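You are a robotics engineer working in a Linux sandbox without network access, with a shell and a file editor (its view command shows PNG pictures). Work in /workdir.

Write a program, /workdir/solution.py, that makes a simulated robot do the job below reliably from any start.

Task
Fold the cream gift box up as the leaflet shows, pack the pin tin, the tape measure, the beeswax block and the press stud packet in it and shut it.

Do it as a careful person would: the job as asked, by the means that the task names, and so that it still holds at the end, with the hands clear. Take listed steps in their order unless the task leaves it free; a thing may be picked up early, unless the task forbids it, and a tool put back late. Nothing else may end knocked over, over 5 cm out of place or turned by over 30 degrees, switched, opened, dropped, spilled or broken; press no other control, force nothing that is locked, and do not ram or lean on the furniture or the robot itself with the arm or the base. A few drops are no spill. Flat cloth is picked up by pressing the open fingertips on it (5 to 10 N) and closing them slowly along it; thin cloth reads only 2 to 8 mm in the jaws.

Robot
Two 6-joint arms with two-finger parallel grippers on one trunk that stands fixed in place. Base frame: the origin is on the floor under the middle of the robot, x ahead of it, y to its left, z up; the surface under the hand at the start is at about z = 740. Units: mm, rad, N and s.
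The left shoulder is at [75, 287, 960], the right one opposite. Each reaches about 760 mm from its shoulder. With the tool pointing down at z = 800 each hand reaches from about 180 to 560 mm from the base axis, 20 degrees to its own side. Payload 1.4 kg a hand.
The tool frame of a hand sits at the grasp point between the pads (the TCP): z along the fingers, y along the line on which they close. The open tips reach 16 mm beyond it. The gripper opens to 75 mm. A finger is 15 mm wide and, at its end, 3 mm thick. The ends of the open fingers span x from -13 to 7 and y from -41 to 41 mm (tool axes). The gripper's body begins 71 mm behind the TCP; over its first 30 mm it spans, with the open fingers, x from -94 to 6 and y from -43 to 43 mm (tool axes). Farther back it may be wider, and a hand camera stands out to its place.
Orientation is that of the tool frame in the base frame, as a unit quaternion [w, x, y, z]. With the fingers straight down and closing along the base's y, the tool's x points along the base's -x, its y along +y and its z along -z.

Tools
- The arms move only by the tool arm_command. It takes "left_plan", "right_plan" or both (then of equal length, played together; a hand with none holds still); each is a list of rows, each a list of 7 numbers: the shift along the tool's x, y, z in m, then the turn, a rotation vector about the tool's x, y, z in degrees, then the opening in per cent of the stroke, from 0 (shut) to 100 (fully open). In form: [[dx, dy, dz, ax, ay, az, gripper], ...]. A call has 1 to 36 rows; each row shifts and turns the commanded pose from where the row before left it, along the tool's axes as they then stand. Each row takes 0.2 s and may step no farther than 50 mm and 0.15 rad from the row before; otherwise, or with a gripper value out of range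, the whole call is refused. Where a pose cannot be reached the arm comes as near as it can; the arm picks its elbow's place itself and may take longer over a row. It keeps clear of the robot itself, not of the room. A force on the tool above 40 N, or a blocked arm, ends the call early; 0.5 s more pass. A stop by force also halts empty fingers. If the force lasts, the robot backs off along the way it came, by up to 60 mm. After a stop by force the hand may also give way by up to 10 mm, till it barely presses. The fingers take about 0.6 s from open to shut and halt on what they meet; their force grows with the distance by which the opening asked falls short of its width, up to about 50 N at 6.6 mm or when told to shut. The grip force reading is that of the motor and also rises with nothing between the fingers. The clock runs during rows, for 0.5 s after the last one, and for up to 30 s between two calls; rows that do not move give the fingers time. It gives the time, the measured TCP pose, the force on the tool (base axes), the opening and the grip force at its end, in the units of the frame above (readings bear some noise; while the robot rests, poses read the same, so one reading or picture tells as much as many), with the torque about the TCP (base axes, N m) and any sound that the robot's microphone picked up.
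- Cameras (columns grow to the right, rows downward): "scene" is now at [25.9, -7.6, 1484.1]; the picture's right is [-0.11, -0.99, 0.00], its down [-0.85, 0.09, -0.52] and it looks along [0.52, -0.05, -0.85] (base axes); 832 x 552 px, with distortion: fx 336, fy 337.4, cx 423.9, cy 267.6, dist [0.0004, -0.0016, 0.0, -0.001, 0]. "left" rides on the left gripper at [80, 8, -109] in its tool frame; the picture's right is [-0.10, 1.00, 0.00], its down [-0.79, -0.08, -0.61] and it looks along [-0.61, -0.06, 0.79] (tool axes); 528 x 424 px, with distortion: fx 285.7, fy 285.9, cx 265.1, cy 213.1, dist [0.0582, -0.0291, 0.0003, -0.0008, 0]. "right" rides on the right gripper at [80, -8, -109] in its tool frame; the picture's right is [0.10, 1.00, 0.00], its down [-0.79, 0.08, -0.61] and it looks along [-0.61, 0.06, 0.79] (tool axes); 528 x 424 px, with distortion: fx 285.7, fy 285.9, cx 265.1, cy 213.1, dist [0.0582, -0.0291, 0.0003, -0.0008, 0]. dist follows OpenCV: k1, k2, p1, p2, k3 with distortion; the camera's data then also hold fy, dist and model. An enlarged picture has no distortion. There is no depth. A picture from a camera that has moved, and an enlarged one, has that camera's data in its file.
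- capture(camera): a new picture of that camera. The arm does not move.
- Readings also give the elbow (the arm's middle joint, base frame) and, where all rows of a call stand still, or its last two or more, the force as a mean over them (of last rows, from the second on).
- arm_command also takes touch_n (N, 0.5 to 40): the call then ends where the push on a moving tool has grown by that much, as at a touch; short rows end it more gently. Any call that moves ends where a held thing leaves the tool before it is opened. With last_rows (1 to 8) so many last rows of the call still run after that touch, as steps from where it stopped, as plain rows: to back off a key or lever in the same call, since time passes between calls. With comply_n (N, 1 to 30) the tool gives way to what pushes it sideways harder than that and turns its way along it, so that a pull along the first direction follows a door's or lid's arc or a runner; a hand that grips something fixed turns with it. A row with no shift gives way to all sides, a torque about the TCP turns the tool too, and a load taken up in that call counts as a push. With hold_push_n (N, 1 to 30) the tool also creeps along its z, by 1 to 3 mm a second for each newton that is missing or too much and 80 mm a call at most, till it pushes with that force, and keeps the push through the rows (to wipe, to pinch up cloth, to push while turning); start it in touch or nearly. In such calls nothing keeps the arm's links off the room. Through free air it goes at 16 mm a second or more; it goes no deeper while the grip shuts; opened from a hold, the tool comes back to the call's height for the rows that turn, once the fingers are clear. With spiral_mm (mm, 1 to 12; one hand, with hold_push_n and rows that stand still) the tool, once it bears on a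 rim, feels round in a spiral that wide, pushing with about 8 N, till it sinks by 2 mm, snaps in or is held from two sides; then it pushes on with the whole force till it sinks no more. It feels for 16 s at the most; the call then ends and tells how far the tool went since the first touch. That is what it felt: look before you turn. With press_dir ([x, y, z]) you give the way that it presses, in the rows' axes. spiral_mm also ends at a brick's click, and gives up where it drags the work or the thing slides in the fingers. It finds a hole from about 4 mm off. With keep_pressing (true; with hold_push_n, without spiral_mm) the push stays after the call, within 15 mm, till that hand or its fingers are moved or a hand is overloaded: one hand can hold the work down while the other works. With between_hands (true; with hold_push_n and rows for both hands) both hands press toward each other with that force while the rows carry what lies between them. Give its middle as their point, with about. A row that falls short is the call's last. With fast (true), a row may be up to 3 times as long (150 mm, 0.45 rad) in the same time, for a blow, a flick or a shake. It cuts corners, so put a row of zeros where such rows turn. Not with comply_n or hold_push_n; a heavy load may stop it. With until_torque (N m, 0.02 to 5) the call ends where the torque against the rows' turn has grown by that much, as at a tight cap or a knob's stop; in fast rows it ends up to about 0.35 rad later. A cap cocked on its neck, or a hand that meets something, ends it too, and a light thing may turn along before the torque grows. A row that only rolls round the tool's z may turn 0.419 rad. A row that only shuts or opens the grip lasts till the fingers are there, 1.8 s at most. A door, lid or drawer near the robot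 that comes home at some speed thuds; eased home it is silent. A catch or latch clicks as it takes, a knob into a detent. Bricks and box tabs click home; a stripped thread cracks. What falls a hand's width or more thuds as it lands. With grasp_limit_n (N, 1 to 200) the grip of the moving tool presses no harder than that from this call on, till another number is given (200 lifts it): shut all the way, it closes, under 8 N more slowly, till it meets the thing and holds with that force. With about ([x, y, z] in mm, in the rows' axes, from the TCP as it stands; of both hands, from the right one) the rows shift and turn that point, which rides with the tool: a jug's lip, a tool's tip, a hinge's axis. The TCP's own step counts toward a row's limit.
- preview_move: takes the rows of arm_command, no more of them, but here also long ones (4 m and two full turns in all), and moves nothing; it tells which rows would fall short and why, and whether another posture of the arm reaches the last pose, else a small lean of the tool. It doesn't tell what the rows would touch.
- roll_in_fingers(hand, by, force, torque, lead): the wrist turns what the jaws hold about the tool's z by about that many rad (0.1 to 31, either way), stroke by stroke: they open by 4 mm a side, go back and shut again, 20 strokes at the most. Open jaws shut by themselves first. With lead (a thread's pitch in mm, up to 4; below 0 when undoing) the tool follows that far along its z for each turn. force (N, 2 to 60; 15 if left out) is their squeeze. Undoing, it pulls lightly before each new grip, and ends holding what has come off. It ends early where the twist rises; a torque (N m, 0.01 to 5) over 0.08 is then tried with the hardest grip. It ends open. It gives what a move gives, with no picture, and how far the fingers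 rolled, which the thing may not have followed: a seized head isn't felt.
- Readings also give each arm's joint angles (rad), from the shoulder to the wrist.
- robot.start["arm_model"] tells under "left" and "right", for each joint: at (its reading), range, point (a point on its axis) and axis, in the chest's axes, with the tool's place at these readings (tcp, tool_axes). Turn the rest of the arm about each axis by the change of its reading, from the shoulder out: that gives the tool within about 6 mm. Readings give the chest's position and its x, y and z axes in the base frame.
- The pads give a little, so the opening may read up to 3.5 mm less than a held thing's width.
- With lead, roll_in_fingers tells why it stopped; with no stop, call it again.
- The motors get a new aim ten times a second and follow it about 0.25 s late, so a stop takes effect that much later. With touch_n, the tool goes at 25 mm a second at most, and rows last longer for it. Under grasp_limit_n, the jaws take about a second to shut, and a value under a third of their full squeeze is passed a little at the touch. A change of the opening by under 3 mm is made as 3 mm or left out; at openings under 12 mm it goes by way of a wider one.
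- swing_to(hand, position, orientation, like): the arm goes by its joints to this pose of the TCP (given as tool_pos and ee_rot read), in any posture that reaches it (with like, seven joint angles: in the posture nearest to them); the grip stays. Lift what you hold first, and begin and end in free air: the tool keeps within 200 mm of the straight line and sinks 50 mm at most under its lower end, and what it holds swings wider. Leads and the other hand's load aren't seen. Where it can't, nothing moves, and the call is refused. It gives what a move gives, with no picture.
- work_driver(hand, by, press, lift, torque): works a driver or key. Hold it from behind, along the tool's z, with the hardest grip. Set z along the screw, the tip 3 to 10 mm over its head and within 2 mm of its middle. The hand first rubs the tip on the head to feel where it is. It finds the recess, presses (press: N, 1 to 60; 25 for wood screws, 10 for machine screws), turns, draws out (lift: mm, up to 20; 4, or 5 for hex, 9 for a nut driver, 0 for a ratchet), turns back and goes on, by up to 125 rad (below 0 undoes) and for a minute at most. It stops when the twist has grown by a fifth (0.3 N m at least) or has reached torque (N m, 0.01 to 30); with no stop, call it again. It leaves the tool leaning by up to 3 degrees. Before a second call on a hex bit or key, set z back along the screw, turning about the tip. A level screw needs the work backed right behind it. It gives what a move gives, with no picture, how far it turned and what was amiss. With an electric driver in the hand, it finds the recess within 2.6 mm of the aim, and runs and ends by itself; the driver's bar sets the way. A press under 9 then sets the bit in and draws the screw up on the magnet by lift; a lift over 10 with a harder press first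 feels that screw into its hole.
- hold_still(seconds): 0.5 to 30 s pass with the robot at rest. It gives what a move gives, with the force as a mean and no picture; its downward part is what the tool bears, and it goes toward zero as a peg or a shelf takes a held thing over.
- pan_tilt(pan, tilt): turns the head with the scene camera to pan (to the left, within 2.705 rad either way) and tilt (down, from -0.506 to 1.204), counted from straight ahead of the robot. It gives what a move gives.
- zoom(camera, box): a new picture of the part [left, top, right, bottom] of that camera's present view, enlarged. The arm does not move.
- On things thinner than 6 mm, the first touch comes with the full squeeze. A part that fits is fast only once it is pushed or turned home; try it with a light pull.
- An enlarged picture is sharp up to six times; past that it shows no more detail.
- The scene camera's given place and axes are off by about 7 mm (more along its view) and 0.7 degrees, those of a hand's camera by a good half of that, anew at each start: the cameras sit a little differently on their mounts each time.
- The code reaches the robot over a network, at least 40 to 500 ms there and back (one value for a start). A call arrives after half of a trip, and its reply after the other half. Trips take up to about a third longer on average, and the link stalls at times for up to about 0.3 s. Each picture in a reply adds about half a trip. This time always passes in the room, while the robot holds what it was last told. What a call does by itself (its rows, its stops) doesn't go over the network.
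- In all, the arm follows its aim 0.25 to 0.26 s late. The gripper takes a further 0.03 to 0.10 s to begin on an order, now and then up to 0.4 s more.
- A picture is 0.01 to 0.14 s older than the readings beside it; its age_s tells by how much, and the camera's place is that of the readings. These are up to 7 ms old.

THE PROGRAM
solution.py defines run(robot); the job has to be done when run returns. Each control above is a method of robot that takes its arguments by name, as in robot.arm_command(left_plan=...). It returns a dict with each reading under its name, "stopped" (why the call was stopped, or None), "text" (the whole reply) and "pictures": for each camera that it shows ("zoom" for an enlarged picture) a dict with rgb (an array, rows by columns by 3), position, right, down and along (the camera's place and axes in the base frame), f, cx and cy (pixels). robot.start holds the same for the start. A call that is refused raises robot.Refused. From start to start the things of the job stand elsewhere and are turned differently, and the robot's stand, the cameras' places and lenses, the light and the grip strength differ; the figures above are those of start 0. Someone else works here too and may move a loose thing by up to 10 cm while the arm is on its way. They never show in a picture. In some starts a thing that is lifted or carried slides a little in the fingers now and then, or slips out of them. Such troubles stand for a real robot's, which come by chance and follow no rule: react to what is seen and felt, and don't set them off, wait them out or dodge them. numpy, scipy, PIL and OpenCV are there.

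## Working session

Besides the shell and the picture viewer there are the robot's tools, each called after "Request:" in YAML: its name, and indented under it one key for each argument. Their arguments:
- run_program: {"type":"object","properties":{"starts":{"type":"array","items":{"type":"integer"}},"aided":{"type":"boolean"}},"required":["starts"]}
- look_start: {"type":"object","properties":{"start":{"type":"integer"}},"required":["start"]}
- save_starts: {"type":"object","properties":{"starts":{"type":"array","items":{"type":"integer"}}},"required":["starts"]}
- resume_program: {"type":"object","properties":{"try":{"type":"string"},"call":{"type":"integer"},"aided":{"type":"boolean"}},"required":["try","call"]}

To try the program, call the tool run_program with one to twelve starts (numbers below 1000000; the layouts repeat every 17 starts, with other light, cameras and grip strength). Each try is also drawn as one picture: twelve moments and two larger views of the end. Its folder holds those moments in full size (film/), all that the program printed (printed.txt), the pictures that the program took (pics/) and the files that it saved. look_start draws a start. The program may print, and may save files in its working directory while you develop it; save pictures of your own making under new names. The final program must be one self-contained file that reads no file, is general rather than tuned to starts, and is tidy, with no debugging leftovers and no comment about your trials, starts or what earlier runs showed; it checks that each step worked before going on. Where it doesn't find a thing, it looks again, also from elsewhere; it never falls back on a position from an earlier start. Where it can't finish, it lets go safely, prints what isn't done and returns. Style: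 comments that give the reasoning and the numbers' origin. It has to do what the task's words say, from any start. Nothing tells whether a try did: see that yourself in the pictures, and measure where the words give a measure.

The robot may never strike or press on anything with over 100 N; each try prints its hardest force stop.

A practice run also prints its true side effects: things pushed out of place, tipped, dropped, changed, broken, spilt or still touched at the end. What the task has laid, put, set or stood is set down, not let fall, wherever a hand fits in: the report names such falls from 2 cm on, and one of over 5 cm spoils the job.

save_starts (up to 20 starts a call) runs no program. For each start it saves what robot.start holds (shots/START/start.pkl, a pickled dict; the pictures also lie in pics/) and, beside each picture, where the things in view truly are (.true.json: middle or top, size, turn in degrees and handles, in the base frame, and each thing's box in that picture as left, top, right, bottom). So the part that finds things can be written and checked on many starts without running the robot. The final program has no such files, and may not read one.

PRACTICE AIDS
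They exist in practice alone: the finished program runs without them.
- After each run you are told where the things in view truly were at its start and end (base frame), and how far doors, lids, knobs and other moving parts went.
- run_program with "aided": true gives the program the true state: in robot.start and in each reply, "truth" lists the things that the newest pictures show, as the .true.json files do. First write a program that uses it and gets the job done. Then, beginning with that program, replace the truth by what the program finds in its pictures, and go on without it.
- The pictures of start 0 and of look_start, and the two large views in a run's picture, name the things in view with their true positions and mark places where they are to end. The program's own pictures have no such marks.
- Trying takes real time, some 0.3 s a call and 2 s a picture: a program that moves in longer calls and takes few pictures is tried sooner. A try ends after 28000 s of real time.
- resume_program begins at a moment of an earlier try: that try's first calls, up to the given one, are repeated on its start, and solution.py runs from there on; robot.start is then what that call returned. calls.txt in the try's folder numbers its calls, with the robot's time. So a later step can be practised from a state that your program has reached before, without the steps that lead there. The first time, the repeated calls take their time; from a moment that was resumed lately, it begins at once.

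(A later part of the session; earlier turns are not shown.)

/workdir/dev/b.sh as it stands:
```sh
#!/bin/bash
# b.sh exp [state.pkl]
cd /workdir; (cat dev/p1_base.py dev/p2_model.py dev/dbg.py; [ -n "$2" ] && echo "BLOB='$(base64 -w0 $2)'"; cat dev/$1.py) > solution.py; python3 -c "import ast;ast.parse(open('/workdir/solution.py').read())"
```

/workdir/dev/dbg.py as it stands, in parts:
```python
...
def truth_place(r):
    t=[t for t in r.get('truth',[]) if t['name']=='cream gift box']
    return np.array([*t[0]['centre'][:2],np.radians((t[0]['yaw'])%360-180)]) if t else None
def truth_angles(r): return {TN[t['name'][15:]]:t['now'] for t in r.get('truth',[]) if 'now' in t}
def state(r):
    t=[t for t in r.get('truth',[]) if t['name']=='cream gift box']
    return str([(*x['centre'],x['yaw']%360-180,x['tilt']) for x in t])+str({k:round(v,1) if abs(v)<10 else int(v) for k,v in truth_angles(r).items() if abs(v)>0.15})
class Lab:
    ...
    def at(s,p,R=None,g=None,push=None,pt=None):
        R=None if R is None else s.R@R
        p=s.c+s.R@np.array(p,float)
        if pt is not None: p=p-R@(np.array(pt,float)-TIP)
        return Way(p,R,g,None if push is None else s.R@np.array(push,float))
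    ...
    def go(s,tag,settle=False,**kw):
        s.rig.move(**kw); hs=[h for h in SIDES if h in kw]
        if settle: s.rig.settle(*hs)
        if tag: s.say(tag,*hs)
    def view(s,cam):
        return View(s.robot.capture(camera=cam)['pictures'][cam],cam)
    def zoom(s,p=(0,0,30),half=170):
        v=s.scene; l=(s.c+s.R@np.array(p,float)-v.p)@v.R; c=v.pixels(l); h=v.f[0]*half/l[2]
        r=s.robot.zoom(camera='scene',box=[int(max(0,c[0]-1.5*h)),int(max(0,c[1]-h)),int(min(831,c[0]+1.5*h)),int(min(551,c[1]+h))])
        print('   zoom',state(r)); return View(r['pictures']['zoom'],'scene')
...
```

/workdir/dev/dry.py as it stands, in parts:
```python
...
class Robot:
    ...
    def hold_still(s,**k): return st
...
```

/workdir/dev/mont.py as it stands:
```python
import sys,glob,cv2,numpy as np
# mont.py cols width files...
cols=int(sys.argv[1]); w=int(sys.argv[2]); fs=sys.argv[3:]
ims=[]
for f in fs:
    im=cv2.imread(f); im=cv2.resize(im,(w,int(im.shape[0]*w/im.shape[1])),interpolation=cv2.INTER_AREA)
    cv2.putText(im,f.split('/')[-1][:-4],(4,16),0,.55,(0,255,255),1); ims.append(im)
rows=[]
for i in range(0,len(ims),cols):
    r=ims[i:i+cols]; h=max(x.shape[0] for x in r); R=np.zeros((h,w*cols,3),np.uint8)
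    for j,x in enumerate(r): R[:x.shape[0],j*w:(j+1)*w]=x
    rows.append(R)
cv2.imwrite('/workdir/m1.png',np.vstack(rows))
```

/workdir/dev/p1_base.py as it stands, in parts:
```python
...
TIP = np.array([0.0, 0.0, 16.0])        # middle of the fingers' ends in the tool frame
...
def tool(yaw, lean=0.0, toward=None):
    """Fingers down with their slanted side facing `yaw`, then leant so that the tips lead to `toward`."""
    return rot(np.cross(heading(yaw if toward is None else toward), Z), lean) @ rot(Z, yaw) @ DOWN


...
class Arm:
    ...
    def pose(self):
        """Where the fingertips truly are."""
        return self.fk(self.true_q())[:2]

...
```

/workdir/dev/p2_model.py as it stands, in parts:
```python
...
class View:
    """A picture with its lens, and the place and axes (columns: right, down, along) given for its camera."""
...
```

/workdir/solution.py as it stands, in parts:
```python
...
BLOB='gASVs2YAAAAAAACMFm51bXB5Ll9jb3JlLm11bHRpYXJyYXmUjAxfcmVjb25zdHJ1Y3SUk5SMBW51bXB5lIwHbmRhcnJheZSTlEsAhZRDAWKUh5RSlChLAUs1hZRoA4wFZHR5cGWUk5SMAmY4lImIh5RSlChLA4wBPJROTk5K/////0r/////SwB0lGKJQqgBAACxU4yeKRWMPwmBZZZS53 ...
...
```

Request:
resume_program:
  try: "009_start11"
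  call: 24
  aided: true

```text
start 11: the program ran to its end; ended at 97 s after 36 calls; force stops 0; side effects: kit box is still touched; picture: runs/014_start11/film.png
truly, at the start (base frame, mm): cream gift box middle [472.0, -11.0, 741.0], turned -164.0 degrees; pin tin middle [345.0, 363.0, 749.0], turned -165.0 degrees; cream gift box inside top [472.0, -12.0, 742.0], turned -164.0 degrees; tape measure middle [533.0, 329.0, 750.0], turned -32.0 degrees; beeswax block middle [611.0, 355.0, 749.0], turned 113.0 degrees; press stud packet middle [615.0, 272.0, 749.0], turned -83.0 degrees; cream gift box right side middle [353.0, -45.0, 741.0], turned to 0.0 degrees (shut 90.0, open 0.0); cream gift box right front ear middle [323.0, 57.0, 741.0], turned to -0.0 degrees (shut 90.0, open 0.0); cream gift box right back ear middle [383.0, -148.0, 741.0], turned to 0.0 degrees (shut 90.0, open 0.0); cream gift box front wall middle [442.0, 92.0, 741.0], turned to -0.0 degrees (shut 90.0, open 0.0); cream gift box wall top middle [433.0, 121.0, 741.0], turned to -0.0 degrees (shut 90.0, open 0.0); cream gift box inner wall middle [425.0, 149.0, 741.0], turned to -0.0 degrees (shut 90.0, open 0.0); cream gift box back wall middle [502.0, -114.0, 741.0], turned to -0.0 degrees (shut 90.0, open 0.0); cream gift box right lid wing middle [423.0, -249.0, 741.0], turned to 0.0 degrees (shut 90.0, open 0.0); cream gift box lid middle [531.0, -213.0, 741.0], turned to 0.0 degrees (shut 90.0, open 0.0); cream gift box left side middle [590.0, 24.0, 741.0], turned to 0.0 degrees (shut 90.0, open 0.0)
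truly, at the end (base frame, mm): cream gift box middle [479.0, -11.0, 741.0], turned -161.0 degrees; pin tin middle [345.0, 363.0, 749.0], turned -165.0 degrees; cream gift box inside top [480.0, -13.0, 742.0], turned -161.0 degrees; tape measure middle [533.0, 329.0, 750.0], turned -32.0 degrees; press stud packet middle [615.0, 272.0, 749.0], turned -83.0 degrees; cream gift box right side middle [362.0, -51.0, 741.0], turned to -0.0 degrees (shut 90.0, open 0.0); cream gift box front wall middle [445.0, 90.0, 741.0], turned to 0.0 degrees (shut 90.0, open 0.0); cream gift box wall top middle [436.0, 119.0, 741.0], turned to 0.0 degrees (shut 90.0, open 0.0); cream gift box inner wall middle [426.0, 146.0, 741.0], turned to -0.0 degrees (shut 90.0, open 0.0); cream gift box right back ear middle [396.0, -152.0, 741.0], turned to 0.0 degrees (shut 90.0, open 0.0); cream gift box right front ear middle [328.0, 50.0, 741.0], turned to 0.0 degrees (shut 90.0, open 0.0); cream gift box left front ear middle [562.0, 129.0, 741.0], turned to 0.0 degrees (shut 90.0, open 0.0); cream gift box left side middle [596.0, 28.0, 741.0], turned to 0.0 degrees (shut 90.0, open 0.0); cream gift box back wall middle [513.0, -113.0, 741.0], turned to -0.0 degrees (shut 90.0, open 0.0); cream gift box right lid wing middle [439.0, -251.0, 741.0], turned to 0.0 degrees (shut 90.0, open 0.0); cream gift box left back ear middle [630.0, -73.0, 741.0], turned to 0.0 degrees (shut 90.0, open 0.0)
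truly, parts that move: cream gift box right side turns from 90 (shut) to 0 (open) degrees: 0 at the start, 0 to 0 on the way, -0 at the end; cream gift box right front ear turns from 90 (shut) to 0 (open) degrees: -0 at the start, -0 to -0 on the way, 0 at the end; cream gift box right back ear turns from 90 (shut) to 0 (open) degrees: 0 at the start, 0 to 0 on the way, 0 at the end; cream gift box front wall turns from 90 (shut) to 0 (open) degrees: -0 at the start, -0 to -0 on the way, 0 at the end; cream gift box wall top turns from 90 (shut) to 0 (open) degrees: -0 at the start, -0 to -0 on the way, 0 at the end; cream gift box inner wall turns from 90 (shut) to 0 (open) degrees: -0 at the start, -0 to -0 on the way, -0 at the end; cream gift box back wall turns from 90 (shut) to 0 (open) degrees: -0 at the start, -0 to -0 on the way, -0 at the end; cream gift box right lid wing turns from 90 (shut) to 0 (open) degrees: 0 at the start, 0 to 0 on the way, 0 at the end
hold l:[-3.4 64.9  1.6] e[-3.4  4.9 -2.4] F[-3  2 22] w0  [(472.0, -11.0, 741.0, 16.0, 0)]{}
dn12 r:[-143.6  -65.8    2.9] e[-2.2 -0.8  1.9] F[-7 -1  5] w30  [(472.0, -11.0, 741.0, 16.0, 0)]{}
in r:[-137.1  -40.9    2.9] e[-10.8 -10.9  -0.6] F[-6 -5  4] w30  [(472.0, -11.0, 741.0, 16.0, 0)]{}
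in r:[-136.7  -26.5    2.9] e[-18.3 -16.5  -3.6] F[-7 -6  2] w30  [(472.0, -11.0, 741.0, 16.0, 0)]{}
up8 r:[-130.4  -18.7    7.5] e[-12.4  -8.7  -4. ] F[ 0  0 -4] w30  [(472.0, -11.0, 741.0, 16.0, 0)]{}
up12 r:[-123.4  -14.3   13.3] e[-5.8 -4.3 -2.2] F[ 0  0 -4] w30  [(472.0, -11.0, 741.0, 16.0, 0)]{}
dn30 r:[-144.3  -63.4    8.9] e[-1.3  1.6  2.9] F[-6 -1 10] w30  [(472.0, -11.0, 741.0, 16.0, 0)]{}
in r:[-143.3  -58.6    8.7] e[-15.3 -28.6   0.2] F[-7 -8  8] w30  [(472.0, -11.0, 741.0, 16.0, 0)]{}
in r:[-131.3  -20.9    9.1] e[-11.3 -10.9  -2.4] F[-6 -5  4] w30  [(479.0, -11.0, 741.0, 19.0, 0)]{}
up8 r:[-131.1  -19.4    9.4] e[-11.4  -9.4  -7.1] F[-2 -2 -5] w30  [(479.0, -11.0, 741.0, 19.0, 0)]{}
up12 r:[-124.7  -14.4   17.8] e[-5.3 -4.4 -2.7] F[ 1  0 -4] w30  [(479.0, -11.0, 741.0, 19.0, 0)]{}
dn50 r:[-147.2  -65.4   13.9] e[-0.9 -0.4  3.4] F[-6  1 10] w30  [(479.0, -11.0, 741.0, 19.0, 0)]{}
in r:[-130.6  -35.2   16.4] e[ 0.8 -5.2  3.3] F[-2 -4  4] w30  [(479.0, -11.0, 741.0, 19.0, 0)]{}
in r:[-123.8  -14.2   16.5] e[-0.5 -4.2  0.5] F[-2 -4  5] w30  [(479.0, -11.0, 741.0, 19.0, 0)]{}
up8 r:[-123.3  -13.9   20.7] e[-0.3 -3.9 -0.3] F[ 1  0 -6] w30  [(479.0, -11.0, 741.0, 19.0, 0)]{}
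```

```bash
cd /workdir; cat >> dev/dbg.py <<'E'
    def tipzoom(s,h,pt=(0,0,16),half=44):
        v=View(s.robot.start['pictures'][h],h) if h in s.robot.start.get('pictures',{}) else None
        sg=1 if h=='left' else -1
        d=np.array(pt,float)-[80,8*sg,-109]; Rc=np.array([[-.1*sg,1,0],[-.79,-.08*sg,-.61],[-.61,-.06*sg,.79]]); l=Rc@d
        c=np.array([265,213])+286*l[:2]/l[2]
        r=s.robot.zoom(camera=h,box=[int(c[0]-half),int(c[1]-half*.8),int(c[0]+half),int(c[1]+half*.8)]); s.rig.reply=r; return View(r['pictures']['zoom'],h)
E
cat > dev/e6.py <<'E'
def run(robot):
    L=Lab(robot,BLOB); at=L.at
    RL=tool(-60,35); RR=tool(90,0)
    L.go('',left=[at([0,60,90],RL,0)],right=[at([-165,-45,90],RR,0)])
    L.go('',left=[at([0,60,12],RL,0)],speed=15)
    L.go('hold',left=[at([0,60,4],push=[0,0,-12])],speed=3)
    ang=lambda:[truth_angles(L.rig.reply).get(k,-9) for k in ('near','near back ear')]
    first=True
    for face,lean,over,v in (('outer',0,13,-45),('pad',0,10,-45),('outer',-6,10,-45),('pad',-6,10,-45),('outer',0,9,-106),('pad',0,9,-106)):
        RR=tool(90,lean,0); s=-1 if (RR@Y)[0]>0 else 1
        g,pt=(20,(0,10*s,16)) if face=='pad' else (0,(0,-3*s,16))
        tp=truth_place(L.rig.reply); du=0 if tp is None else (L.R.T@(np.r_[tp[:2],740]-L.c))[0]+0
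        a=lambda u,z:at([u+du,v,z],RR,g,pt=pt)
        L.go('',right=[a(-160,12)],speed=10)
        L.go('',True,right=[a(-157,6)],speed=5)
        L.go('',right=[a(-156,-1)],speed=2)
        L.go('',right=[a(-151,-.5),a(-151+over,0)],speed=3)
        L.tipzoom('right',pt); o=[]
        for z in (0,3,5,7,9,12,16):
            if z: L.go('',right=[a(-151+over+z*z/110,z)],speed=2,rest=0)
            p,R=L.A['right'].pose(); p=L.R.T@(p+R@(np.array(pt)-TIP)-L.c)
            o.append('(%.1f %.1f|%.1f %.1f)'%(p[0]-du,p[2],*ang()))
            if z==5: L.tipzoom('right',pt)
            if p[2]>sum(ang())+6: break
        print(face,lean,over,v,*o)
        if sum(ang())>8: break
        if sum(ang())>.3: L.go('',right=[a(-140,10),a(-140,-1),a(-140,10)],speed=5)
E
dev/b.sh e6 runs/009_start11/state.pkl
```

```text
(no output)
```

Request:
resume_program:
  try: "009_start11"
  call: 24
  aided: true

```text
start 11: the program ran to its end; ended at 132 s after 77 calls; force stops 0; side effects: kit box is still touched; picture: runs/015_start11/film.png
truly, at the start (base frame, mm): cream gift box middle [472.0, -11.0, 741.0], turned -164.0 degrees; pin tin middle [345.0, 363.0, 749.0], turned -165.0 degrees; cream gift box inside top [472.0, -12.0, 742.0], turned -164.0 degrees; tape measure middle [533.0, 329.0, 750.0], turned -32.0 degrees; beeswax block middle [611.0, 355.0, 749.0], turned 113.0 degrees; press stud packet middle [615.0, 272.0, 749.0], turned -83.0 degrees; cream gift box right side middle [353.0, -45.0, 741.0], turned to 0.0 degrees (shut 90.0, open 0.0); cream gift box right front ear middle [323.0, 57.0, 741.0], turned to -0.0 degrees (shut 90.0, open 0.0); cream gift box right back ear middle [383.0, -148.0, 741.0], turned to 0.0 degrees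 (shut 90.0, open 0.0); cream gift box front wall middle [442.0, 92.0, 741.0], turned to -0.0 degrees (shut 90.0, open 0.0); cream gift box wall top middle [433.0, 121.0, 741.0], turned to -0.0 degrees (shut 90.0, open 0.0); cream gift box inner wall middle [425.0, 149.0, 741.0], turned to -0.0 degrees (shut 90.0, open 0.0); cream gift box back wall middle [502.0, -114.0, 741.0], turned to -0.0 degrees (shut 90.0, open 0.0); cream gift box right lid wing middle [423.0, -249.0, 741.0], turned to 0.0 degrees (shut 90.0, open 0.0); cream gift box lid middle [531.0, -213.0, 741.0], turned to 0.0 degrees (shut 90.0, open 0.0); cream gift box left side middle [590.0, 24.0, 741.0], turned to 0.0 degrees (shut 90.0, open 0.0)
truly, at the end (base frame, mm): cream gift box middle [474.0, -12.0, 741.0], turned -163.0 degrees; pin tin middle [345.0, 363.0, 749.0], turned -165.0 degrees; cream gift box inside top [474.0, -13.0, 742.0], turned -163.0 degrees; tape measure middle [533.0, 329.0, 750.0], turned -32.0 degrees; cream gift box right back ear middle [387.0, -149.0, 741.0], turned to 0.0 degrees (shut 90.0, open 0.0); cream gift box front wall middle [443.0, 91.0, 741.0], turned to 0.0 degrees (shut 90.0, open 0.0); cream gift box wall top middle [435.0, 119.0, 741.0], turned to -0.0 degrees (shut 90.0, open 0.0); cream gift box inner wall middle [426.0, 148.0, 741.0], turned to -0.0 degrees (shut 90.0, open 0.0); cream gift box right side middle [356.0, -47.0, 741.0], turned to 0.0 degrees (shut 90.0, open 0.0); cream gift box right lid wing middle [426.0, -250.0, 741.0], turned to 0.0 degrees (shut 90.0, open 0.0); cream gift box right front ear middle [326.0, 55.0, 741.0], turned to 0.0 degrees (shut 90.0, open 0.0); cream gift box back wall middle [505.0, -115.0, 741.0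], turned to -0.0 degrees (shut 90.0, open 0.0); cream gift box left front ear middle [562.0, 125.0, 741.0], turned to 0.0 degrees (shut 90.0, open 0.0); cream gift box left side middle [593.0, 24.0, 741.0], turned to 0.0 degrees (shut 90.0, open 0.0); cream gift box lid middle [535.0, -214.0, 741.0], turned to -0.0 degrees (shut 90.0, open 0.0); cream gift box left back ear middle [623.0, -79.0, 741.0], turned to -0.0 degrees (shut 90.0, open 0.0)
truly, parts that move: cream gift box right side turns from 90 (shut) to 0 (open) degrees: 0 at the start, 0 to 3.4 on the way, 0 at the end; cream gift box right front ear turns from 90 (shut) to 0 (open) degrees: -0 at the start, -0 to -0 on the way, 0 at the end; cream gift box right back ear turns from 90 (shut) to 0 (open) degrees: 0 at the start, 0 to 0.3 on the way, 0 at the end; cream gift box front wall turns from 90 (shut) to 0 (open) degrees: -0 at the start, -0 to -0 on the way, 0 at the end; cream gift box wall top turns from 90 (shut) to 0 (open) degrees: -0 at the start, -0 to -0 on the way, -0 at the end; cream gift box inner wall turns from 90 (shut) to 0 (open) degrees: -0 at the start, -0 to -0 on the way, -0 at the end; cream gift box back wall turns from 90 (shut) to 0 (open) degrees: -0 at the start, -0 to -0 on the way, -0 at the end; cream gift box right lid wing turns from 90 (shut) to 0 (open) degrees: 0 at the start, 0 to 0 on the way, 0 at the end
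hold l:[-3.4 64.9  1.6] e[-3.4  4.9 -2.4] F[-3  2 22] w0  [(472.0, -11.0, 741.0, 16.0, 0)]{}
outer 0 13 -45 (-151.0 -0.4|0.0 0.0) (-150.7 0.4|0.8 0.0) (-150.1 1.7|1.8 0.0) (-149.7 3.3|3.4 0.0) (-149.1 5.4|0.8 0.0) (-140.6 11.4|0.7 0.0)
pad 0 10 -45 (-148.1 1.9|-0.0 0.0) (-145.1 2.5|-0.0 0.0) (-143.6 4.2|-0.0 0.0) (-142.5 6.4|0.0 0.0)
outer -6 10 -45 (-151.5 0.5|0.3 0.0) (-151.1 2.2|1.6 0.0) (-149.5 4.5|1.0 0.0) (-146.1 6.6|1.0 0.0) (-144.8 8.6|1.0 0.0)
pad -6 10 -45 (-149.0 4.2|-0.0 0.0) (-146.5 5.4|-0.0 0.0) (-145.8 5.8|-0.0 0.0) (-143.8 7.7|0.0 0.0)
outer 0 9 -106 (-149.6 -0.2|-0.0 -0.0) (-147.5 3.4|0.4 0.3) (-145.2 6.0|0.4 0.3) (-143.8 7.6|0.4 0.3)
pad 0 9 -106 (-152.7 1.8|-0.0 -0.0) (-145.7 5.2|-0.0 -0.0) (-144.8 6.2|0.0 0.0)
```

```bash
cd /workdir; ls runs/015_start11/pics | grep png; python3 dev/mont.py 4 400 runs/015_start11/pics/*zoom.png
```

```text
033_scene.png
047_zoom.png
050_zoom.png
061_zoom.png
064_zoom.png
074_zoom.png
077_zoom.png
091_zoom.png
094_zoom.png
105_zoom.png
108_zoom.png
120_zoom.png
123_zoom.png
```

View /workdir/m1.png

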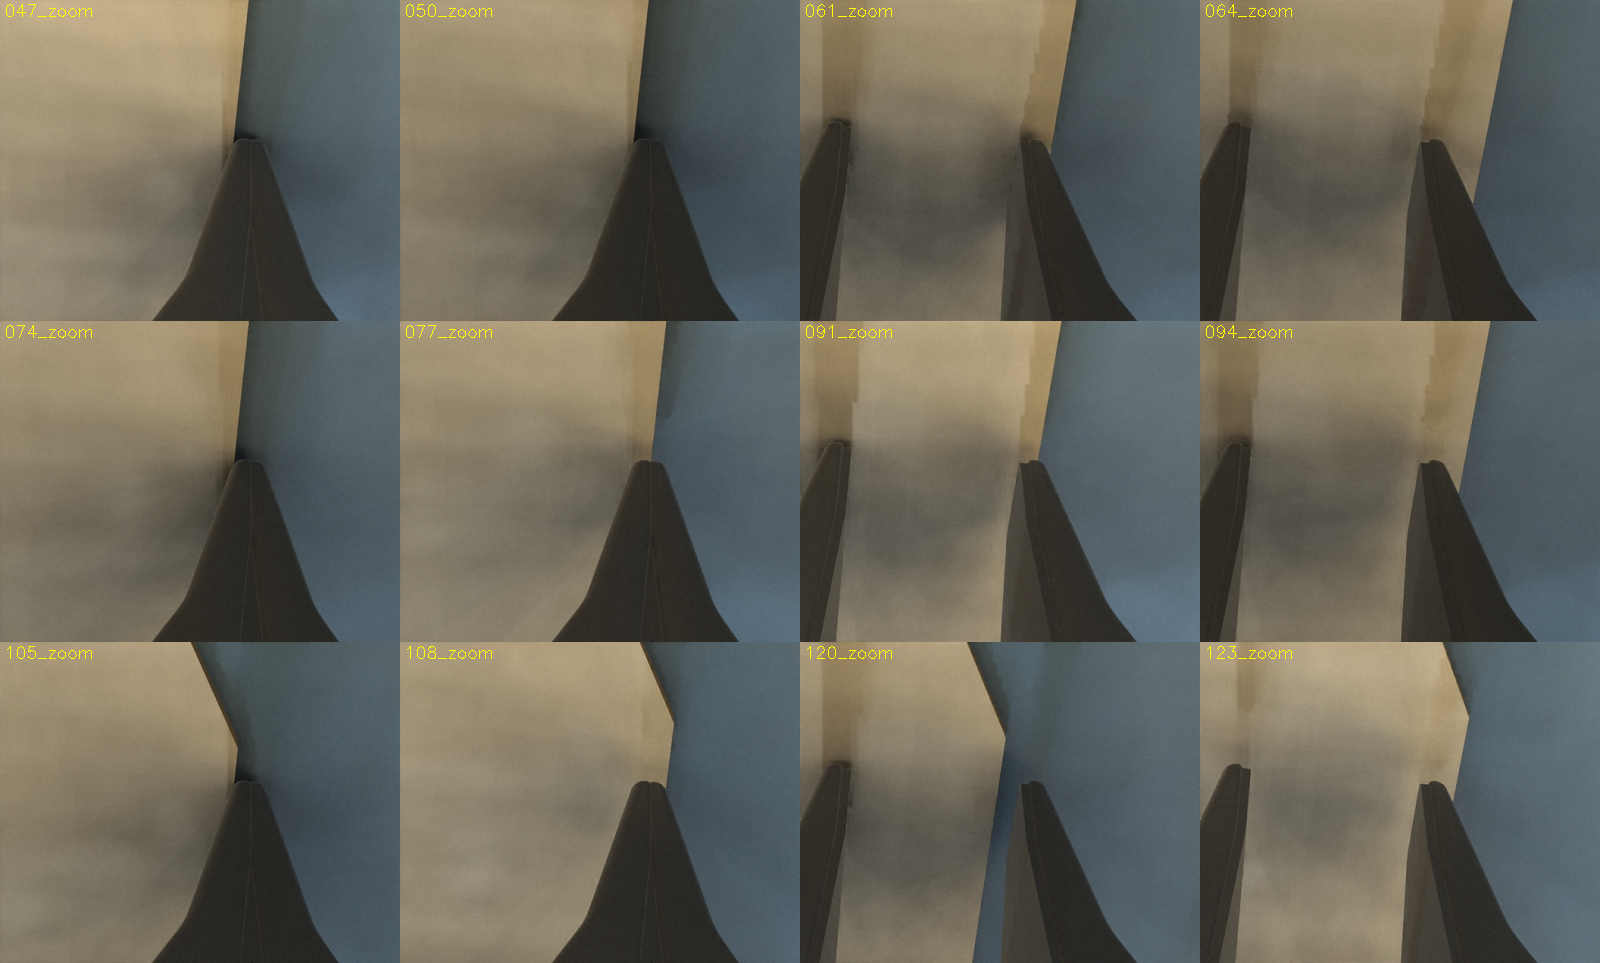

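```bash
cd /workdir
cat > dev/e6.py <<'E'
def run(robot):
    L=Lab(robot,BLOB); at=L.at
    RL=tool(-60,35); RR=tool(90,0)
    L.go('',left=[at([0,60,90],RL,0)],right=[at([-165,-45,90],RR,0)])
    L.go('',left=[at([0,60,12],RL,0)],speed=15)
    L.go('hold',left=[at([0,60,4],push=[0,0,-12])],speed=3)
    ang=lambda:truth_angles(L.rig.reply).get('near',-9)
    s=-1 if (RR@Y)[0]>0 else 1; pt=(0,-3*s,16); v=-20
    def where():
        p,R=L.A['right'].pose(); return L.R.T@(p+R@(np.array(pt)-TIP)-L.c), np.degrees(np.arcsin((L.R.T@R@Z)[0]))
    for F,path in ((3,((2,8),(5,25),(12,35),(20,35))),(4.5,((2,5),(5,15),(12,30),(20,35))),(4.5,((3,0),(7,10),(12,25),(20,35))),(2.5,((1,12),(4,30),(10,40),(20,40)))):
        a=lambda u,z,l=0,f=0:at([u,v,z],tool(90,l,0),0,[f,0,0],pt=pt)
        L.go('',right=[a(-160,12)],speed=10)
        L.go('',True,right=[a(-157,6)],speed=5)
        L.go('',right=[a(-156,-1,2)],speed=2)
        L.go('',right=[a(-151,-.5,2),a(-140,0,3)],speed=3)
        p,l=where(); o=['(%.1f %.1f %.0f|%.1f)'%(p[0],p[2],l,ang())]; u0,z0=p[0],p[2]
        for k,(z,l) in enumerate(path):
            L.go('',right=([a(u0,z0,0,F)] if k==0 else [])+[a(u0+z*z/110,z0+z,l,F)],speed=2,spin=.1,rest=0)
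            p,l=where(); o.append('(%.1f %.1f %.0f|%.1f)'%(p[0],p[2],l,ang()))
            if p[2]>ang()+7: break
        print(F,*o)
        if ang()>8: break
    else: return
    L.tipzoom('right',pt,100)
    for q in (30,45,60,90,110):
        t=np.radians(q); l=max(0,35-q/3)
        L.go(f'arc{q}',right=[a(-96-45*np.cos(t),45*np.sin(t),l)],speed=4)
        if q in (30,60,90): L.go('back',right=[a(-96-50*np.cos(t/2)-5,20*np.sin(t),l)],speed=4)
    L.view('right')
    L.go('off',right=[a(-170,60)],speed=10); L.zoom()
    print(state(robot.hold_still(seconds=5))); print(state(robot.hold_still(seconds=20)))
E
dev/b.sh e6 runs/009_start11/state.pkl
```

```text
(no output)
```

Request:
resume_program:
  try: "009_start11"
  call: 24
  aided: true

```text
start 11: the program ran to its end; ended at 100 s after 38 calls; force stops 0; side effects: kit box is still touched; picture: runs/016_start11/film.png
truly, at the start (base frame, mm): cream gift box middle [472.0, -11.0, 741.0], turned -164.0 degrees; pin tin middle [345.0, 363.0, 749.0], turned -165.0 degrees; cream gift box inside top [472.0, -12.0, 742.0], turned -164.0 degrees; tape measure middle [533.0, 329.0, 750.0], turned -32.0 degrees; beeswax block middle [611.0, 355.0, 749.0], turned 113.0 degrees; press stud packet middle [615.0, 272.0, 749.0], turned -83.0 degrees; cream gift box right side middle [353.0, -45.0, 741.0], turned to 0.0 degrees (shut 90.0, open 0.0); cream gift box right front ear middle [323.0, 57.0, 741.0], turned to -0.0 degrees (shut 90.0, open 0.0); cream gift box right back ear middle [383.0, -148.0, 741.0], turned to 0.0 degrees (shut 90.0, open 0.0); cream gift box front wall middle [442.0, 92.0, 741.0], turned to -0.0 degrees (shut 90.0, open 0.0); cream gift box wall top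 middle [433.0, 121.0, 741.0], turned to -0.0 degrees (shut 90.0, open 0.0); cream gift box inner wall middle [425.0, 149.0, 741.0], turned to -0.0 degrees (shut 90.0, open 0.0); cream gift box back wall middle [502.0, -114.0, 741.0], turned to -0.0 degrees (shut 90.0, open 0.0); cream gift box right lid wing middle [423.0, -249.0, 741.0], turned to 0.0 degrees (shut 90.0, open 0.0); cream gift box lid middle [531.0, -213.0, 741.0], turned to 0.0 degrees (shut 90.0, open 0.0); cream gift box left side middle [590.0, 24.0, 741.0], turned to 0.0 degrees (shut 90.0, open 0.0)
truly, at the end (base frame, mm): cream gift box middle [476.0, -12.0, 741.0], turned -163.0 degrees; pin tin middle [345.0, 363.0, 749.0], turned -165.0 degrees; cream gift box inside top [476.0, -13.0, 742.0], turned -163.0 degrees; tape measure middle [533.0, 329.0, 750.0], turned -32.0 degrees; press stud packet middle [615.0, 272.0, 749.0], turned -83.0 degrees; cream gift box front wall middle [444.0, 90.0, 741.0], turned to 0.0 degrees (shut 90.0, open 0.0); cream gift box right side middle [358.0, -49.0, 741.0], turned to 0.9 degrees (shut 90.0, open 0.0); cream gift box wall top middle [435.0, 119.0, 741.0], turned to -0.0 degrees (shut 90.0, open 0.0); cream gift box right back ear middle [390.0, -150.0, 741.0], turned to -0.0 degrees (shut 90.0, open 0.0); cream gift box inner wall middle [426.0, 147.0, 741.0], turned to -0.0 degrees (shut 90.0, open 0.0); cream gift box right front ear middle [326.0, 53.0, 741.0], turned to -0.0 degrees (shut 90.0, open 0.0); cream gift box left front ear middle [562.0, 127.0, 741.0], turned to 0.0 degrees (shut 90.0, open 0.0); cream gift box left side middle [594.0, 25.0, 741.0], turned to 0.0 degrees (shut 90.0, open 0.0); cream gift box back wall middle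 [508.0, -114.0, 741.0], turned to -0.0 degrees (shut 90.0, open 0.0); cream gift box right lid wing middle [431.0, -251.0, 741.0], turned to 0.0 degrees (shut 90.0, open 0.0); cream gift box left back ear middle [625.0, -77.0, 741.0], turned to 0.0 degrees (shut 90.0, open 0.0)
truly, parts that move: cream gift box right side turns from 90 (shut) to 0 (open) degrees: 0 at the start, 0 to 1.2 on the way, 0.9 at the end; cream gift box right front ear turns from 90 (shut) to 0 (open) degrees: -0 at the start, -0 to -0 on the way, -0 at the end; cream gift box right back ear turns from 90 (shut) to 0 (open) degrees: 0 at the start, 0 to 0 on the way, -0 at the end; cream gift box front wall turns from 90 (shut) to 0 (open) degrees: -0 at the start, -0 to -0 on the way, 0 at the end; cream gift box wall top turns from 90 (shut) to 0 (open) degrees: -0 at the start, -0 to -0 on the way, -0 at the end; cream gift box inner wall turns from 90 (shut) to 0 (open) degrees: -0 at the start, -0 to -0 on the way, -0 at the end; cream gift box back wall turns from 90 (shut) to 0 (open) degrees: -0 at the start, -0 to -0 on the way, -0 at the end; cream gift box right lid wing turns from 90 (shut) to 0 (open) degrees: 0 at the start, 0 to 0 on the way, 0 at the end
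hold l:[-4.2 65.4  1.7] e[-4.2  5.4 -2.3] F[-3  2 20] w0  [(472.0, -11.0, 741.0, 16.0, 0)]{}
3 (-151.2 -0.2 1|0.0) (-142.4 8.6 9|1.2)
4.5 (-150.9 -0.1 1|1.2) (-136.5 11.3 7|0.6)
4.5 (-150.1 -0.2 1|0.6) (-135.0 10.6 3|0.9)
2.5 (-147.8 -0.0 2|0.9) (-144.0 4.9 12|0.9) (-147.4 5.6 29|0.9) (-146.4 10.2 39|0.9)
```

```bash
cd /workdir; cat > dev/e6.py <<'E'
def run(robot):
    L=Lab(robot,BLOB); at=L.at
    RL=tool(-60,35); RR=tool(90,0)
    L.go('',left=[at([0,60,90],RL,0)],right=[at([-165,-45,90],RR,0)])
    L.go('',left=[at([0,40,12],RL,0)],speed=15)
    L.go('hold',left=[at([0,40,4],push=[0,0,-14])],speed=3)
    ang=lambda:truth_angles(L.rig.reply).get('near',-9)
    s=-1 if (RR@Y)[0]>0 else 1; v=-20; du=0
    grid=[('o',0,13,.7),('o',0,13,2.5),('o',0,18,.7),('o',4,18,.7),('o',-4,18,.7),('o',3,25,.7),('o',3,25,2.5),('o',-4,25,.7),('o',0,9,.7),('p',8,13,.7),('p',8,20,.7),('p',14,13,.7),('p',5,13,.7),('o',0,13,.7)]
    for face,lean,over,sp in grid:
        g,pt=(60,(0,30*s,16)) if face=='p' else (0,(0,-2*s,16))
        def where():
            p,R=L.A['right'].pose(); return L.R.T@(p+R@(np.array(pt)-TIP)-L.c)
        a=lambda u,z,l=lean:at([u+du,v,z],tool(90,l,0),g,pt=pt)
        L.go('',right=[a(-160,12)],speed=10)
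        L.go('',True,right=[a(-157,6)],speed=5)
        L.go('',right=[a(-156,-1)],speed=2)
        L.go('',right=[a(-151,-.5),a(-141,0),a(-151+over,.2*max(0,over-10))],speed=3)
        p0=where(); o=['(%.1f %.1f|%.1f)'%(p0[0],p0[2],ang())]
        for z in (2,4.5,7,10,14):
            L.go('',right=[a(-151+over+z*z/110,z+.22*over)],speed=sp,rest=0)
            p=where(); o.append('(%.1f %.1f|%.1f)'%(p[0]-p0[0],p[2],ang()))
            if p[2]>ang()+3: break
        print(face,lean,over,sp,*o)
        if ang()>8: L.go('',right=[a(-170,12)],speed=5); print('left at',ang())
        tp=truth_place(L.rig.reply); du=du if tp is None else (L.R.T@(np.r_[tp[:2],740]-L.c))[0]
        if ang()>.3: g,pt=0,(0,0,16); L.go('',right=[a(-150,25),a(-135,20),a(-135,0),a(-135,10)],speed=5)
E
dev/b.sh e6 runs/009_start11/state.pkl
```

```text
(no output)
```

Request:
resume_program:
  try: "009_start11"
  call: 24
  aided: true

```text
start 11: the program crashed; ended at 55 s after 6 calls; force stops 0; side effects: kit box is still touched; picture: runs/017_start11/film.png
truly, at the start (base frame, mm): cream gift box middle [472.0, -11.0, 741.0], turned -164.0 degrees; pin tin middle [345.0, 363.0, 749.0], turned -165.0 degrees; cream gift box inside top [472.0, -12.0, 742.0], turned -164.0 degrees; tape measure middle [533.0, 329.0, 750.0], turned -32.0 degrees; beeswax block middle [611.0, 355.0, 749.0], turned 113.0 degrees; press stud packet middle [615.0, 272.0, 749.0], turned -83.0 degrees; cream gift box right side middle [353.0, -45.0, 741.0], turned to 0.0 degrees (shut 90.0, open 0.0); cream gift box right front ear middle [323.0, 57.0, 741.0], turned to -0.0 degrees (shut 90.0, open 0.0); cream gift box right back ear middle [383.0, -148.0, 741.0], turned to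 0.0 degrees (shut 90.0, open 0.0); cream gift box front wall middle [442.0, 92.0, 741.0], turned to -0.0 degrees (shut 90.0, open 0.0); cream gift box wall top middle [433.0, 121.0, 741.0], turned to -0.0 degrees (shut 90.0, open 0.0); cream gift box inner wall middle [425.0, 149.0, 741.0], turned to -0.0 degrees (shut 90.0, open 0.0); cream gift box back wall middle [502.0, -114.0, 741.0], turned to -0.0 degrees (shut 90.0, open 0.0); cream gift box right lid wing middle [423.0, -249.0, 741.0], turned to 0.0 degrees (shut 90.0, open 0.0); cream gift box lid middle [531.0, -213.0, 741.0], turned to 0.0 degrees (shut 90.0, open 0.0); cream gift box left side middle [590.0, 24.0, 741.0], turned to 0.0 degrees (shut 90.0, open 0.0)
truly, at the end (base frame, mm): cream gift box middle [472.0, -11.0, 741.0], turned -164.0 degrees; cream gift box inside top [472.0, -12.0, 742.0], turned -164.0 degrees; cream gift box right side middle [353.0, -45.0, 741.0], turned to 0.0 degrees (shut 90.0, open 0.0); cream gift box front wall middle [442.0, 92.0, 741.0], turned to 0.0 degrees (shut 90.0, open 0.0); cream gift box wall top middle [433.0, 121.0, 741.0], turned to -0.0 degrees (shut 90.0, open 0.0); cream gift box right back ear middle [383.0, -148.0, 741.0], turned to 0.0 degrees (shut 90.0, open 0.0); cream gift box inner wall middle [425.0, 149.0, 741.0], turned to -0.0 degrees (shut 90.0, open 0.0); cream gift box right front ear middle [324.0, 57.0, 741.0], turned to 0.0 degrees (shut 90.0, open 0.0); cream gift box left side middle [590.0, 24.0, 741.0], turned to 0.0 degrees (shut 90.0, open 0.0); cream gift box left front ear middle [560.0, 126.0, 741.0], turned to 0.0 degrees (shut 90.0, open 0.0); cream gift box back wall middle [502.0, -114.0, 741.0], turned to 0.0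 degrees (shut 90.0, open 0.0); cream gift box right lid wing middle [423.0, -249.0, 741.0], turned to 0.0 degrees (shut 90.0, open 0.0); cream gift box left back ear middle [620.0, -78.0, 741.0], turned to 0.0 degrees (shut 90.0, open 0.0); cream gift box lid middle [531.0, -213.0, 741.0], turned to -0.0 degrees (shut 90.0, open 0.0); cream gift box left lid wing middle [642.0, -185.0, 741.0], turned to 0.0 degrees (shut 90.0, open 0.0); cream gift box lid flap middle [559.0, -308.0, 741.0], turned to -0.0 degrees (shut 90.0, open 0.0)
truly, parts that move: cream gift box right side turns from 90 (shut) to 0 (open) degrees: 0 at the start, 0 to 0 on the way, 0 at the end; cream gift box right front ear turns from 90 (shut) to 0 (open) degrees: -0 at the start, -0 to -0 on the way, 0 at the end; cream gift box right back ear turns from 90 (shut) to 0 (open) degrees: 0 at the start, 0 to 0 on the way, 0 at the end; cream gift box front wall turns from 90 (shut) to 0 (open) degrees: -0 at the start, -0 to -0 on the way, 0 at the end; cream gift box wall top turns from 90 (shut) to 0 (open) degrees: -0 at the start, -0 to -0 on the way, -0 at the end; cream gift box inner wall turns from 90 (shut) to 0 (open) degrees: -0 at the start, -0 to -0 on the way, -0 at the end; cream gift box back wall turns from 90 (shut) to 0 (open) degrees: -0 at the start, -0 to -0 on the way, 0 at the end; cream gift box right lid wing turns from 90 (shut) to 0 (open) degrees: 0 at the start, 0 to 0 on the way, 0 at the end
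hold l:[ 0.5 46.2  1.3] e[ 0.5  6.2 -2.7] F[-2  3 23] w0  [(472.0, -11.0, 741.0, 16.0, 0)]{}
Traceback (most recent call last):
  File "solution.py", line 581, in run
    L.go('',True,right=[a(-157,6)],speed=5)
    ~~~~^^^^^^^^^^^^^^^^^^^^^^^^^^^^^^^^^^^
  File "solution.py", line 536, in go
    s.rig.move(**kw); hs=[h for h in SIDES if h in kw]
    ~~~~~~~~~~^^^^^^
  File "solution.py", line 206, in move
    raise Trouble(reply["stopped"] or [k for k in reply["text"].split("\n") if "out of reach" in k][0])
<run_path>.Trouble: right hand out of reach, approached as far as the arm can: row 1 (row 1: the arm would meet the other arm; short by 11.0 mm and 0.017 rad)
```

```bash
cd /workdir; sed -i 's/at(\[0,40,12\]/at([0,60,12]/; s/at(\[0,40,4\]/at([0,60,4]/; s/v=-20; du=0/v=-45; du=0/' dev/e6.py; dev/b.sh e6 runs/009_start11/state.pkl
```

```text
(no output)
```

Request:
resume_program:
  try: "009_start11"
  call: 24
  aided: true

```text
start 11: the program ran to its end; ended at 274 s after 134 calls; force stops 0; side effects: kit box is still touched; picture: runs/018_start11/film.png
truly, at the start (base frame, mm): cream gift box middle [472.0, -11.0, 741.0], turned -164.0 degrees; pin tin middle [345.0, 363.0, 749.0], turned -165.0 degrees; cream gift box inside top [472.0, -12.0, 742.0], turned -164.0 degrees; tape measure middle [533.0, 329.0, 750.0], turned -32.0 degrees; beeswax block middle [611.0, 355.0, 749.0], turned 113.0 degrees; press stud packet middle [615.0, 272.0, 749.0], turned -83.0 degrees; cream gift box right side middle [353.0, -45.0, 741.0], turned to 0.0 degrees (shut 90.0, open 0.0); cream gift box right front ear middle [323.0, 57.0, 741.0], turned to -0.0 degrees (shut 90.0, open 0.0); cream gift box right back ear middle [383.0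, -148.0, 741.0], turned to 0.0 degrees (shut 90.0, open 0.0); cream gift box front wall middle [442.0, 92.0, 741.0], turned to -0.0 degrees (shut 90.0, open 0.0); cream gift box wall top middle [433.0, 121.0, 741.0], turned to -0.0 degrees (shut 90.0, open 0.0); cream gift box inner wall middle [425.0, 149.0, 741.0], turned to -0.0 degrees (shut 90.0, open 0.0); cream gift box back wall middle [502.0, -114.0, 741.0], turned to -0.0 degrees (shut 90.0, open 0.0); cream gift box right lid wing middle [423.0, -249.0, 741.0], turned to 0.0 degrees (shut 90.0, open 0.0); cream gift box lid middle [531.0, -213.0, 741.0], turned to 0.0 degrees (shut 90.0, open 0.0); cream gift box left side middle [590.0, 24.0, 741.0], turned to 0.0 degrees (shut 90.0, open 0.0)
truly, at the end (base frame, mm): cream gift box middle [485.0, -15.0, 741.0], turned -160.0 degrees; pin tin middle [345.0, 363.0, 749.0], turned -165.0 degrees; cream gift box inside top [485.0, -16.0, 742.0], turned -160.0 degrees; cream gift box front wall middle [449.0, 86.0, 741.0], turned to 0.0 degrees (shut 90.0, open 0.0); cream gift box right side middle [368.0, -56.0, 741.0], turned to -0.0 degrees (shut 90.0, open 0.0); cream gift box wall top middle [439.0, 115.0, 741.0], turned to -0.0 degrees (shut 90.0, open 0.0); cream gift box right back ear middle [405.0, -156.0, 741.0], turned to 0.0 degrees (shut 90.0, open 0.0); cream gift box inner wall middle [429.0, 142.0, 741.0], turned to -0.0 degrees (shut 90.0, open 0.0); cream gift box right front ear middle [333.0, 44.0, 741.0], turned to 0.0 degrees (shut 90.0, open 0.0); cream gift box left front ear middle [565.0, 127.0, 741.0], turned to 0.0 degrees (shut 90.0, open 0.0); cream gift box left side middle [601.0, 27.0, 741.0], turned to 0.0 degrees (shut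 90.0, open 0.0); cream gift box back wall middle [521.0, -115.0, 741.0], turned to 0.0 degrees (shut 90.0, open 0.0); cream gift box right lid wing middle [450.0, -255.0, 741.0], turned to 0.0 degrees (shut 90.0, open 0.0); cream gift box left back ear middle [637.0, -73.0, 741.0], turned to 0.0 degrees (shut 90.0, open 0.0); cream gift box lid middle [556.0, -213.0, 741.0], turned to -0.0 degrees (shut 90.0, open 0.0); cream gift box left lid wing middle [665.0, -178.0, 741.0], turned to 0.0 degrees (shut 90.0, open 0.0)
truly, parts that move: cream gift box right side turns from 90 (shut) to 0 (open) degrees: 0 at the start, 0 to 9.2 on the way, -0 at the end; cream gift box right front ear turns from 90 (shut) to 0 (open) degrees: -0 at the start, -0 to -0 on the way, 0 at the end; cream gift box right back ear turns from 90 (shut) to 0 (open) degrees: 0 at the start, 0 to 0 on the way, 0 at the end; cream gift box front wall turns from 90 (shut) to 0 (open) degrees: -0 at the start, -0 to -0 on the way, 0 at the end; cream gift box wall top turns from 90 (shut) to 0 (open) degrees: -0 at the start, -0 to -0 on the way, -0 at the end; cream gift box inner wall turns from 90 (shut) to 0 (open) degrees: -0 at the start, -0 to -0 on the way, -0 at the end; cream gift box back wall turns from 90 (shut) to 0 (open) degrees: -0 at the start, -0 to -0 on the way, 0 at the end; cream gift box right lid wing turns from 90 (shut) to 0 (open) degrees: 0 at the start, 0 to 0 on the way, 0 at the end
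hold l:[-4.4 65.4  1.2] e[-4.4  5.4 -2.8] F[-3  3 25] w0  [(472.0, -11.0, 741.0, 16.0, 0)]{}
o 0 13 0.7 (-151.0 -0.5|0.0) (0.5 2.0|2.1) (0.6 3.9|4.2) (0.7 5.2|5.4) (11.1 12.1|0.7)
o 0 13 2.5 (-150.4 -0.3|0.6) (0.3 0.6|1.3) (0.6 3.5|4.2) (6.8 9.2|0.6)
o 0 18 0.7 (-149.4 -0.5|0.1) (0.7 0.8|0.9) (0.9 2.7|2.9) (1.1 4.5|4.8) (10.7 11.6|0.8)
o 4 18 0.7 (-148.2 -0.2|0.7) (1.5 0.6|1.3) (1.7 2.9|3.6) (2.2 5.1|5.9) (14.4 13.1|0.4)
o -4 18 0.7 (-147.0 -0.3|0.1) (0.9 2.2|2.4) (0.9 4.1|4.3) (1.2 5.8|6.3) (13.7 13.1|0.1)
o 3 25 0.7 (-143.1 -0.2|0.0) (0.9 2.3|2.0) (14.4 9.5|0.9)
o 3 25 2.5 (-141.4 -0.3|0.1) (0.4 2.2|2.3) (2.5 5.2|0.8)
o -4 25 0.7 (-121.1 4.0|-0.0) (3.8 7.1|0.0)
o 0 9 0.7 (-139.3 0.0|-0.0) (-0.3 1.6|0.7) (3.6 6.3|0.7)
p 8 13 0.7 (-138.9 0.0|0.3) (0.8 2.6|1.3) (7.0 7.9|1.3)
p 8 20 0.7 (-138.3 -0.1|1.1) (0.3 1.6|2.6) (0.5 4.0|4.9) (0.7 6.4|7.4) (1.2 8.2|9.2) (16.0 20.3|0.0)
p 14 13 0.7 (-138.4 0.4|0.0) (0.4 2.1|0.0) (9.5 8.6|-0.0)
p 5 13 0.7 (-138.6 -0.2|-0.0) (0.7 2.6|1.2) (6.4 7.7|1.2)
o 0 13 0.7 (-139.3 -0.5|0.8) (0.7 2.1|3.1) (0.9 3.7|4.9) (9.2 10.1|0.7)
```

```bash
cd /workdir
cat > dev/e6.py <<'E'
def run(robot):
    L=Lab(robot,BLOB); at=L.at
    RL=tool(-60,35); RR=tool(90,0)
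    L.go('',left=[at([0,60,90],RL,0)],right=[at([-165,-45,90],RR,0)])
    L.go('',left=[at([0,60,12],RL,0)],speed=15)
    L.go('hold',left=[at([0,60,4],push=[0,0,-14])],speed=3)
    ang=lambda:truth_angles(L.rig.reply).get('near',-9)
    s=-1 if (RR@Y)[0]>0 else 1; v=-45; du=0; wins=0
    grid=[('o',1,16,1),('o',1,16,2),('p',8,20,1),('p',7,18,2),('o',1,14,1),('o',1,18,1)]
    for n,(face,lean,over,sp) in enumerate(grid):
        g,pt=(60,(0,30*s,16)) if face=='p' else (0,(0,-2*s,16))
        def where():
            p,R=L.A['right'].pose(); return L.R.T@(p+R@(np.array(pt)-TIP)-L.c)
        a=lambda u,z,l=lean:at([u+du,v,z],tool(90,l,0),g,pt=pt)
        L.go('',right=[a(-160,12)],speed=10)
        L.go('',True,right=[a(-157,6)],speed=5)
        L.go('',right=[a(-156,-1)],speed=2)
        L.go('',right=[a(-151,-.5),a(-141,0),a(-151+over,.2*max(0,over-10))],speed=3)
        p0=where(); o=['(%.1f %.1f|%.1f)'%(p0[0],p0[2],ang())]
        for z,l in ((2.5,0),(4,10),(6,22),(11,30),(17,32)):
            L.go('',right=[a(-151+over+z*z/110,z+.22*over,lean+l)],speed=sp,spin=.05*sp,rest=0)
            p=where(); o.append('(%.1f %.1f|%.1f)'%(p[0]-p0[0],p[2],ang()))
            if p[2]>ang()+4: break
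        print(face,lean,over,sp,*o)
        if ang()>12:
            wins+=1
            if n>=3: break
            L.go('',right=[a(-170,14,30)],speed=5); print('left at',ang())
        tp=truth_place(L.rig.reply); du=du if tp is None else (L.R.T@(np.r_[tp[:2],740]-L.c))[0]
        if ang()>.3: g,pt=0,(0,0,16); L.go('',right=[a(-165,45),a(-135,35),a(-135,0),a(-135,10)],speed=5); print('reset',ang())
    else: return
    for q in (30,45,60,75,90,110):
        t=np.radians(q); l=max(5,35-q/3)
        L.go(f'arc{q}',right=[a(-96-40*np.cos(t),min(35,40*np.sin(t)),l)],speed=4)
        if q<100: L.go('',right=[a(-96-50*np.cos(t/2)-15,8+10*np.sin(t),l)],speed=4); print('back',ang())
    L.go('off',right=[a(-170,30)],speed=10); L.zoom()
    print(state(robot.hold_still(seconds=5))); print(state(robot.hold_still(seconds=20)))
E
dev/b.sh e6 runs/009_start11/state.pkl
```

```text
(no output)
```

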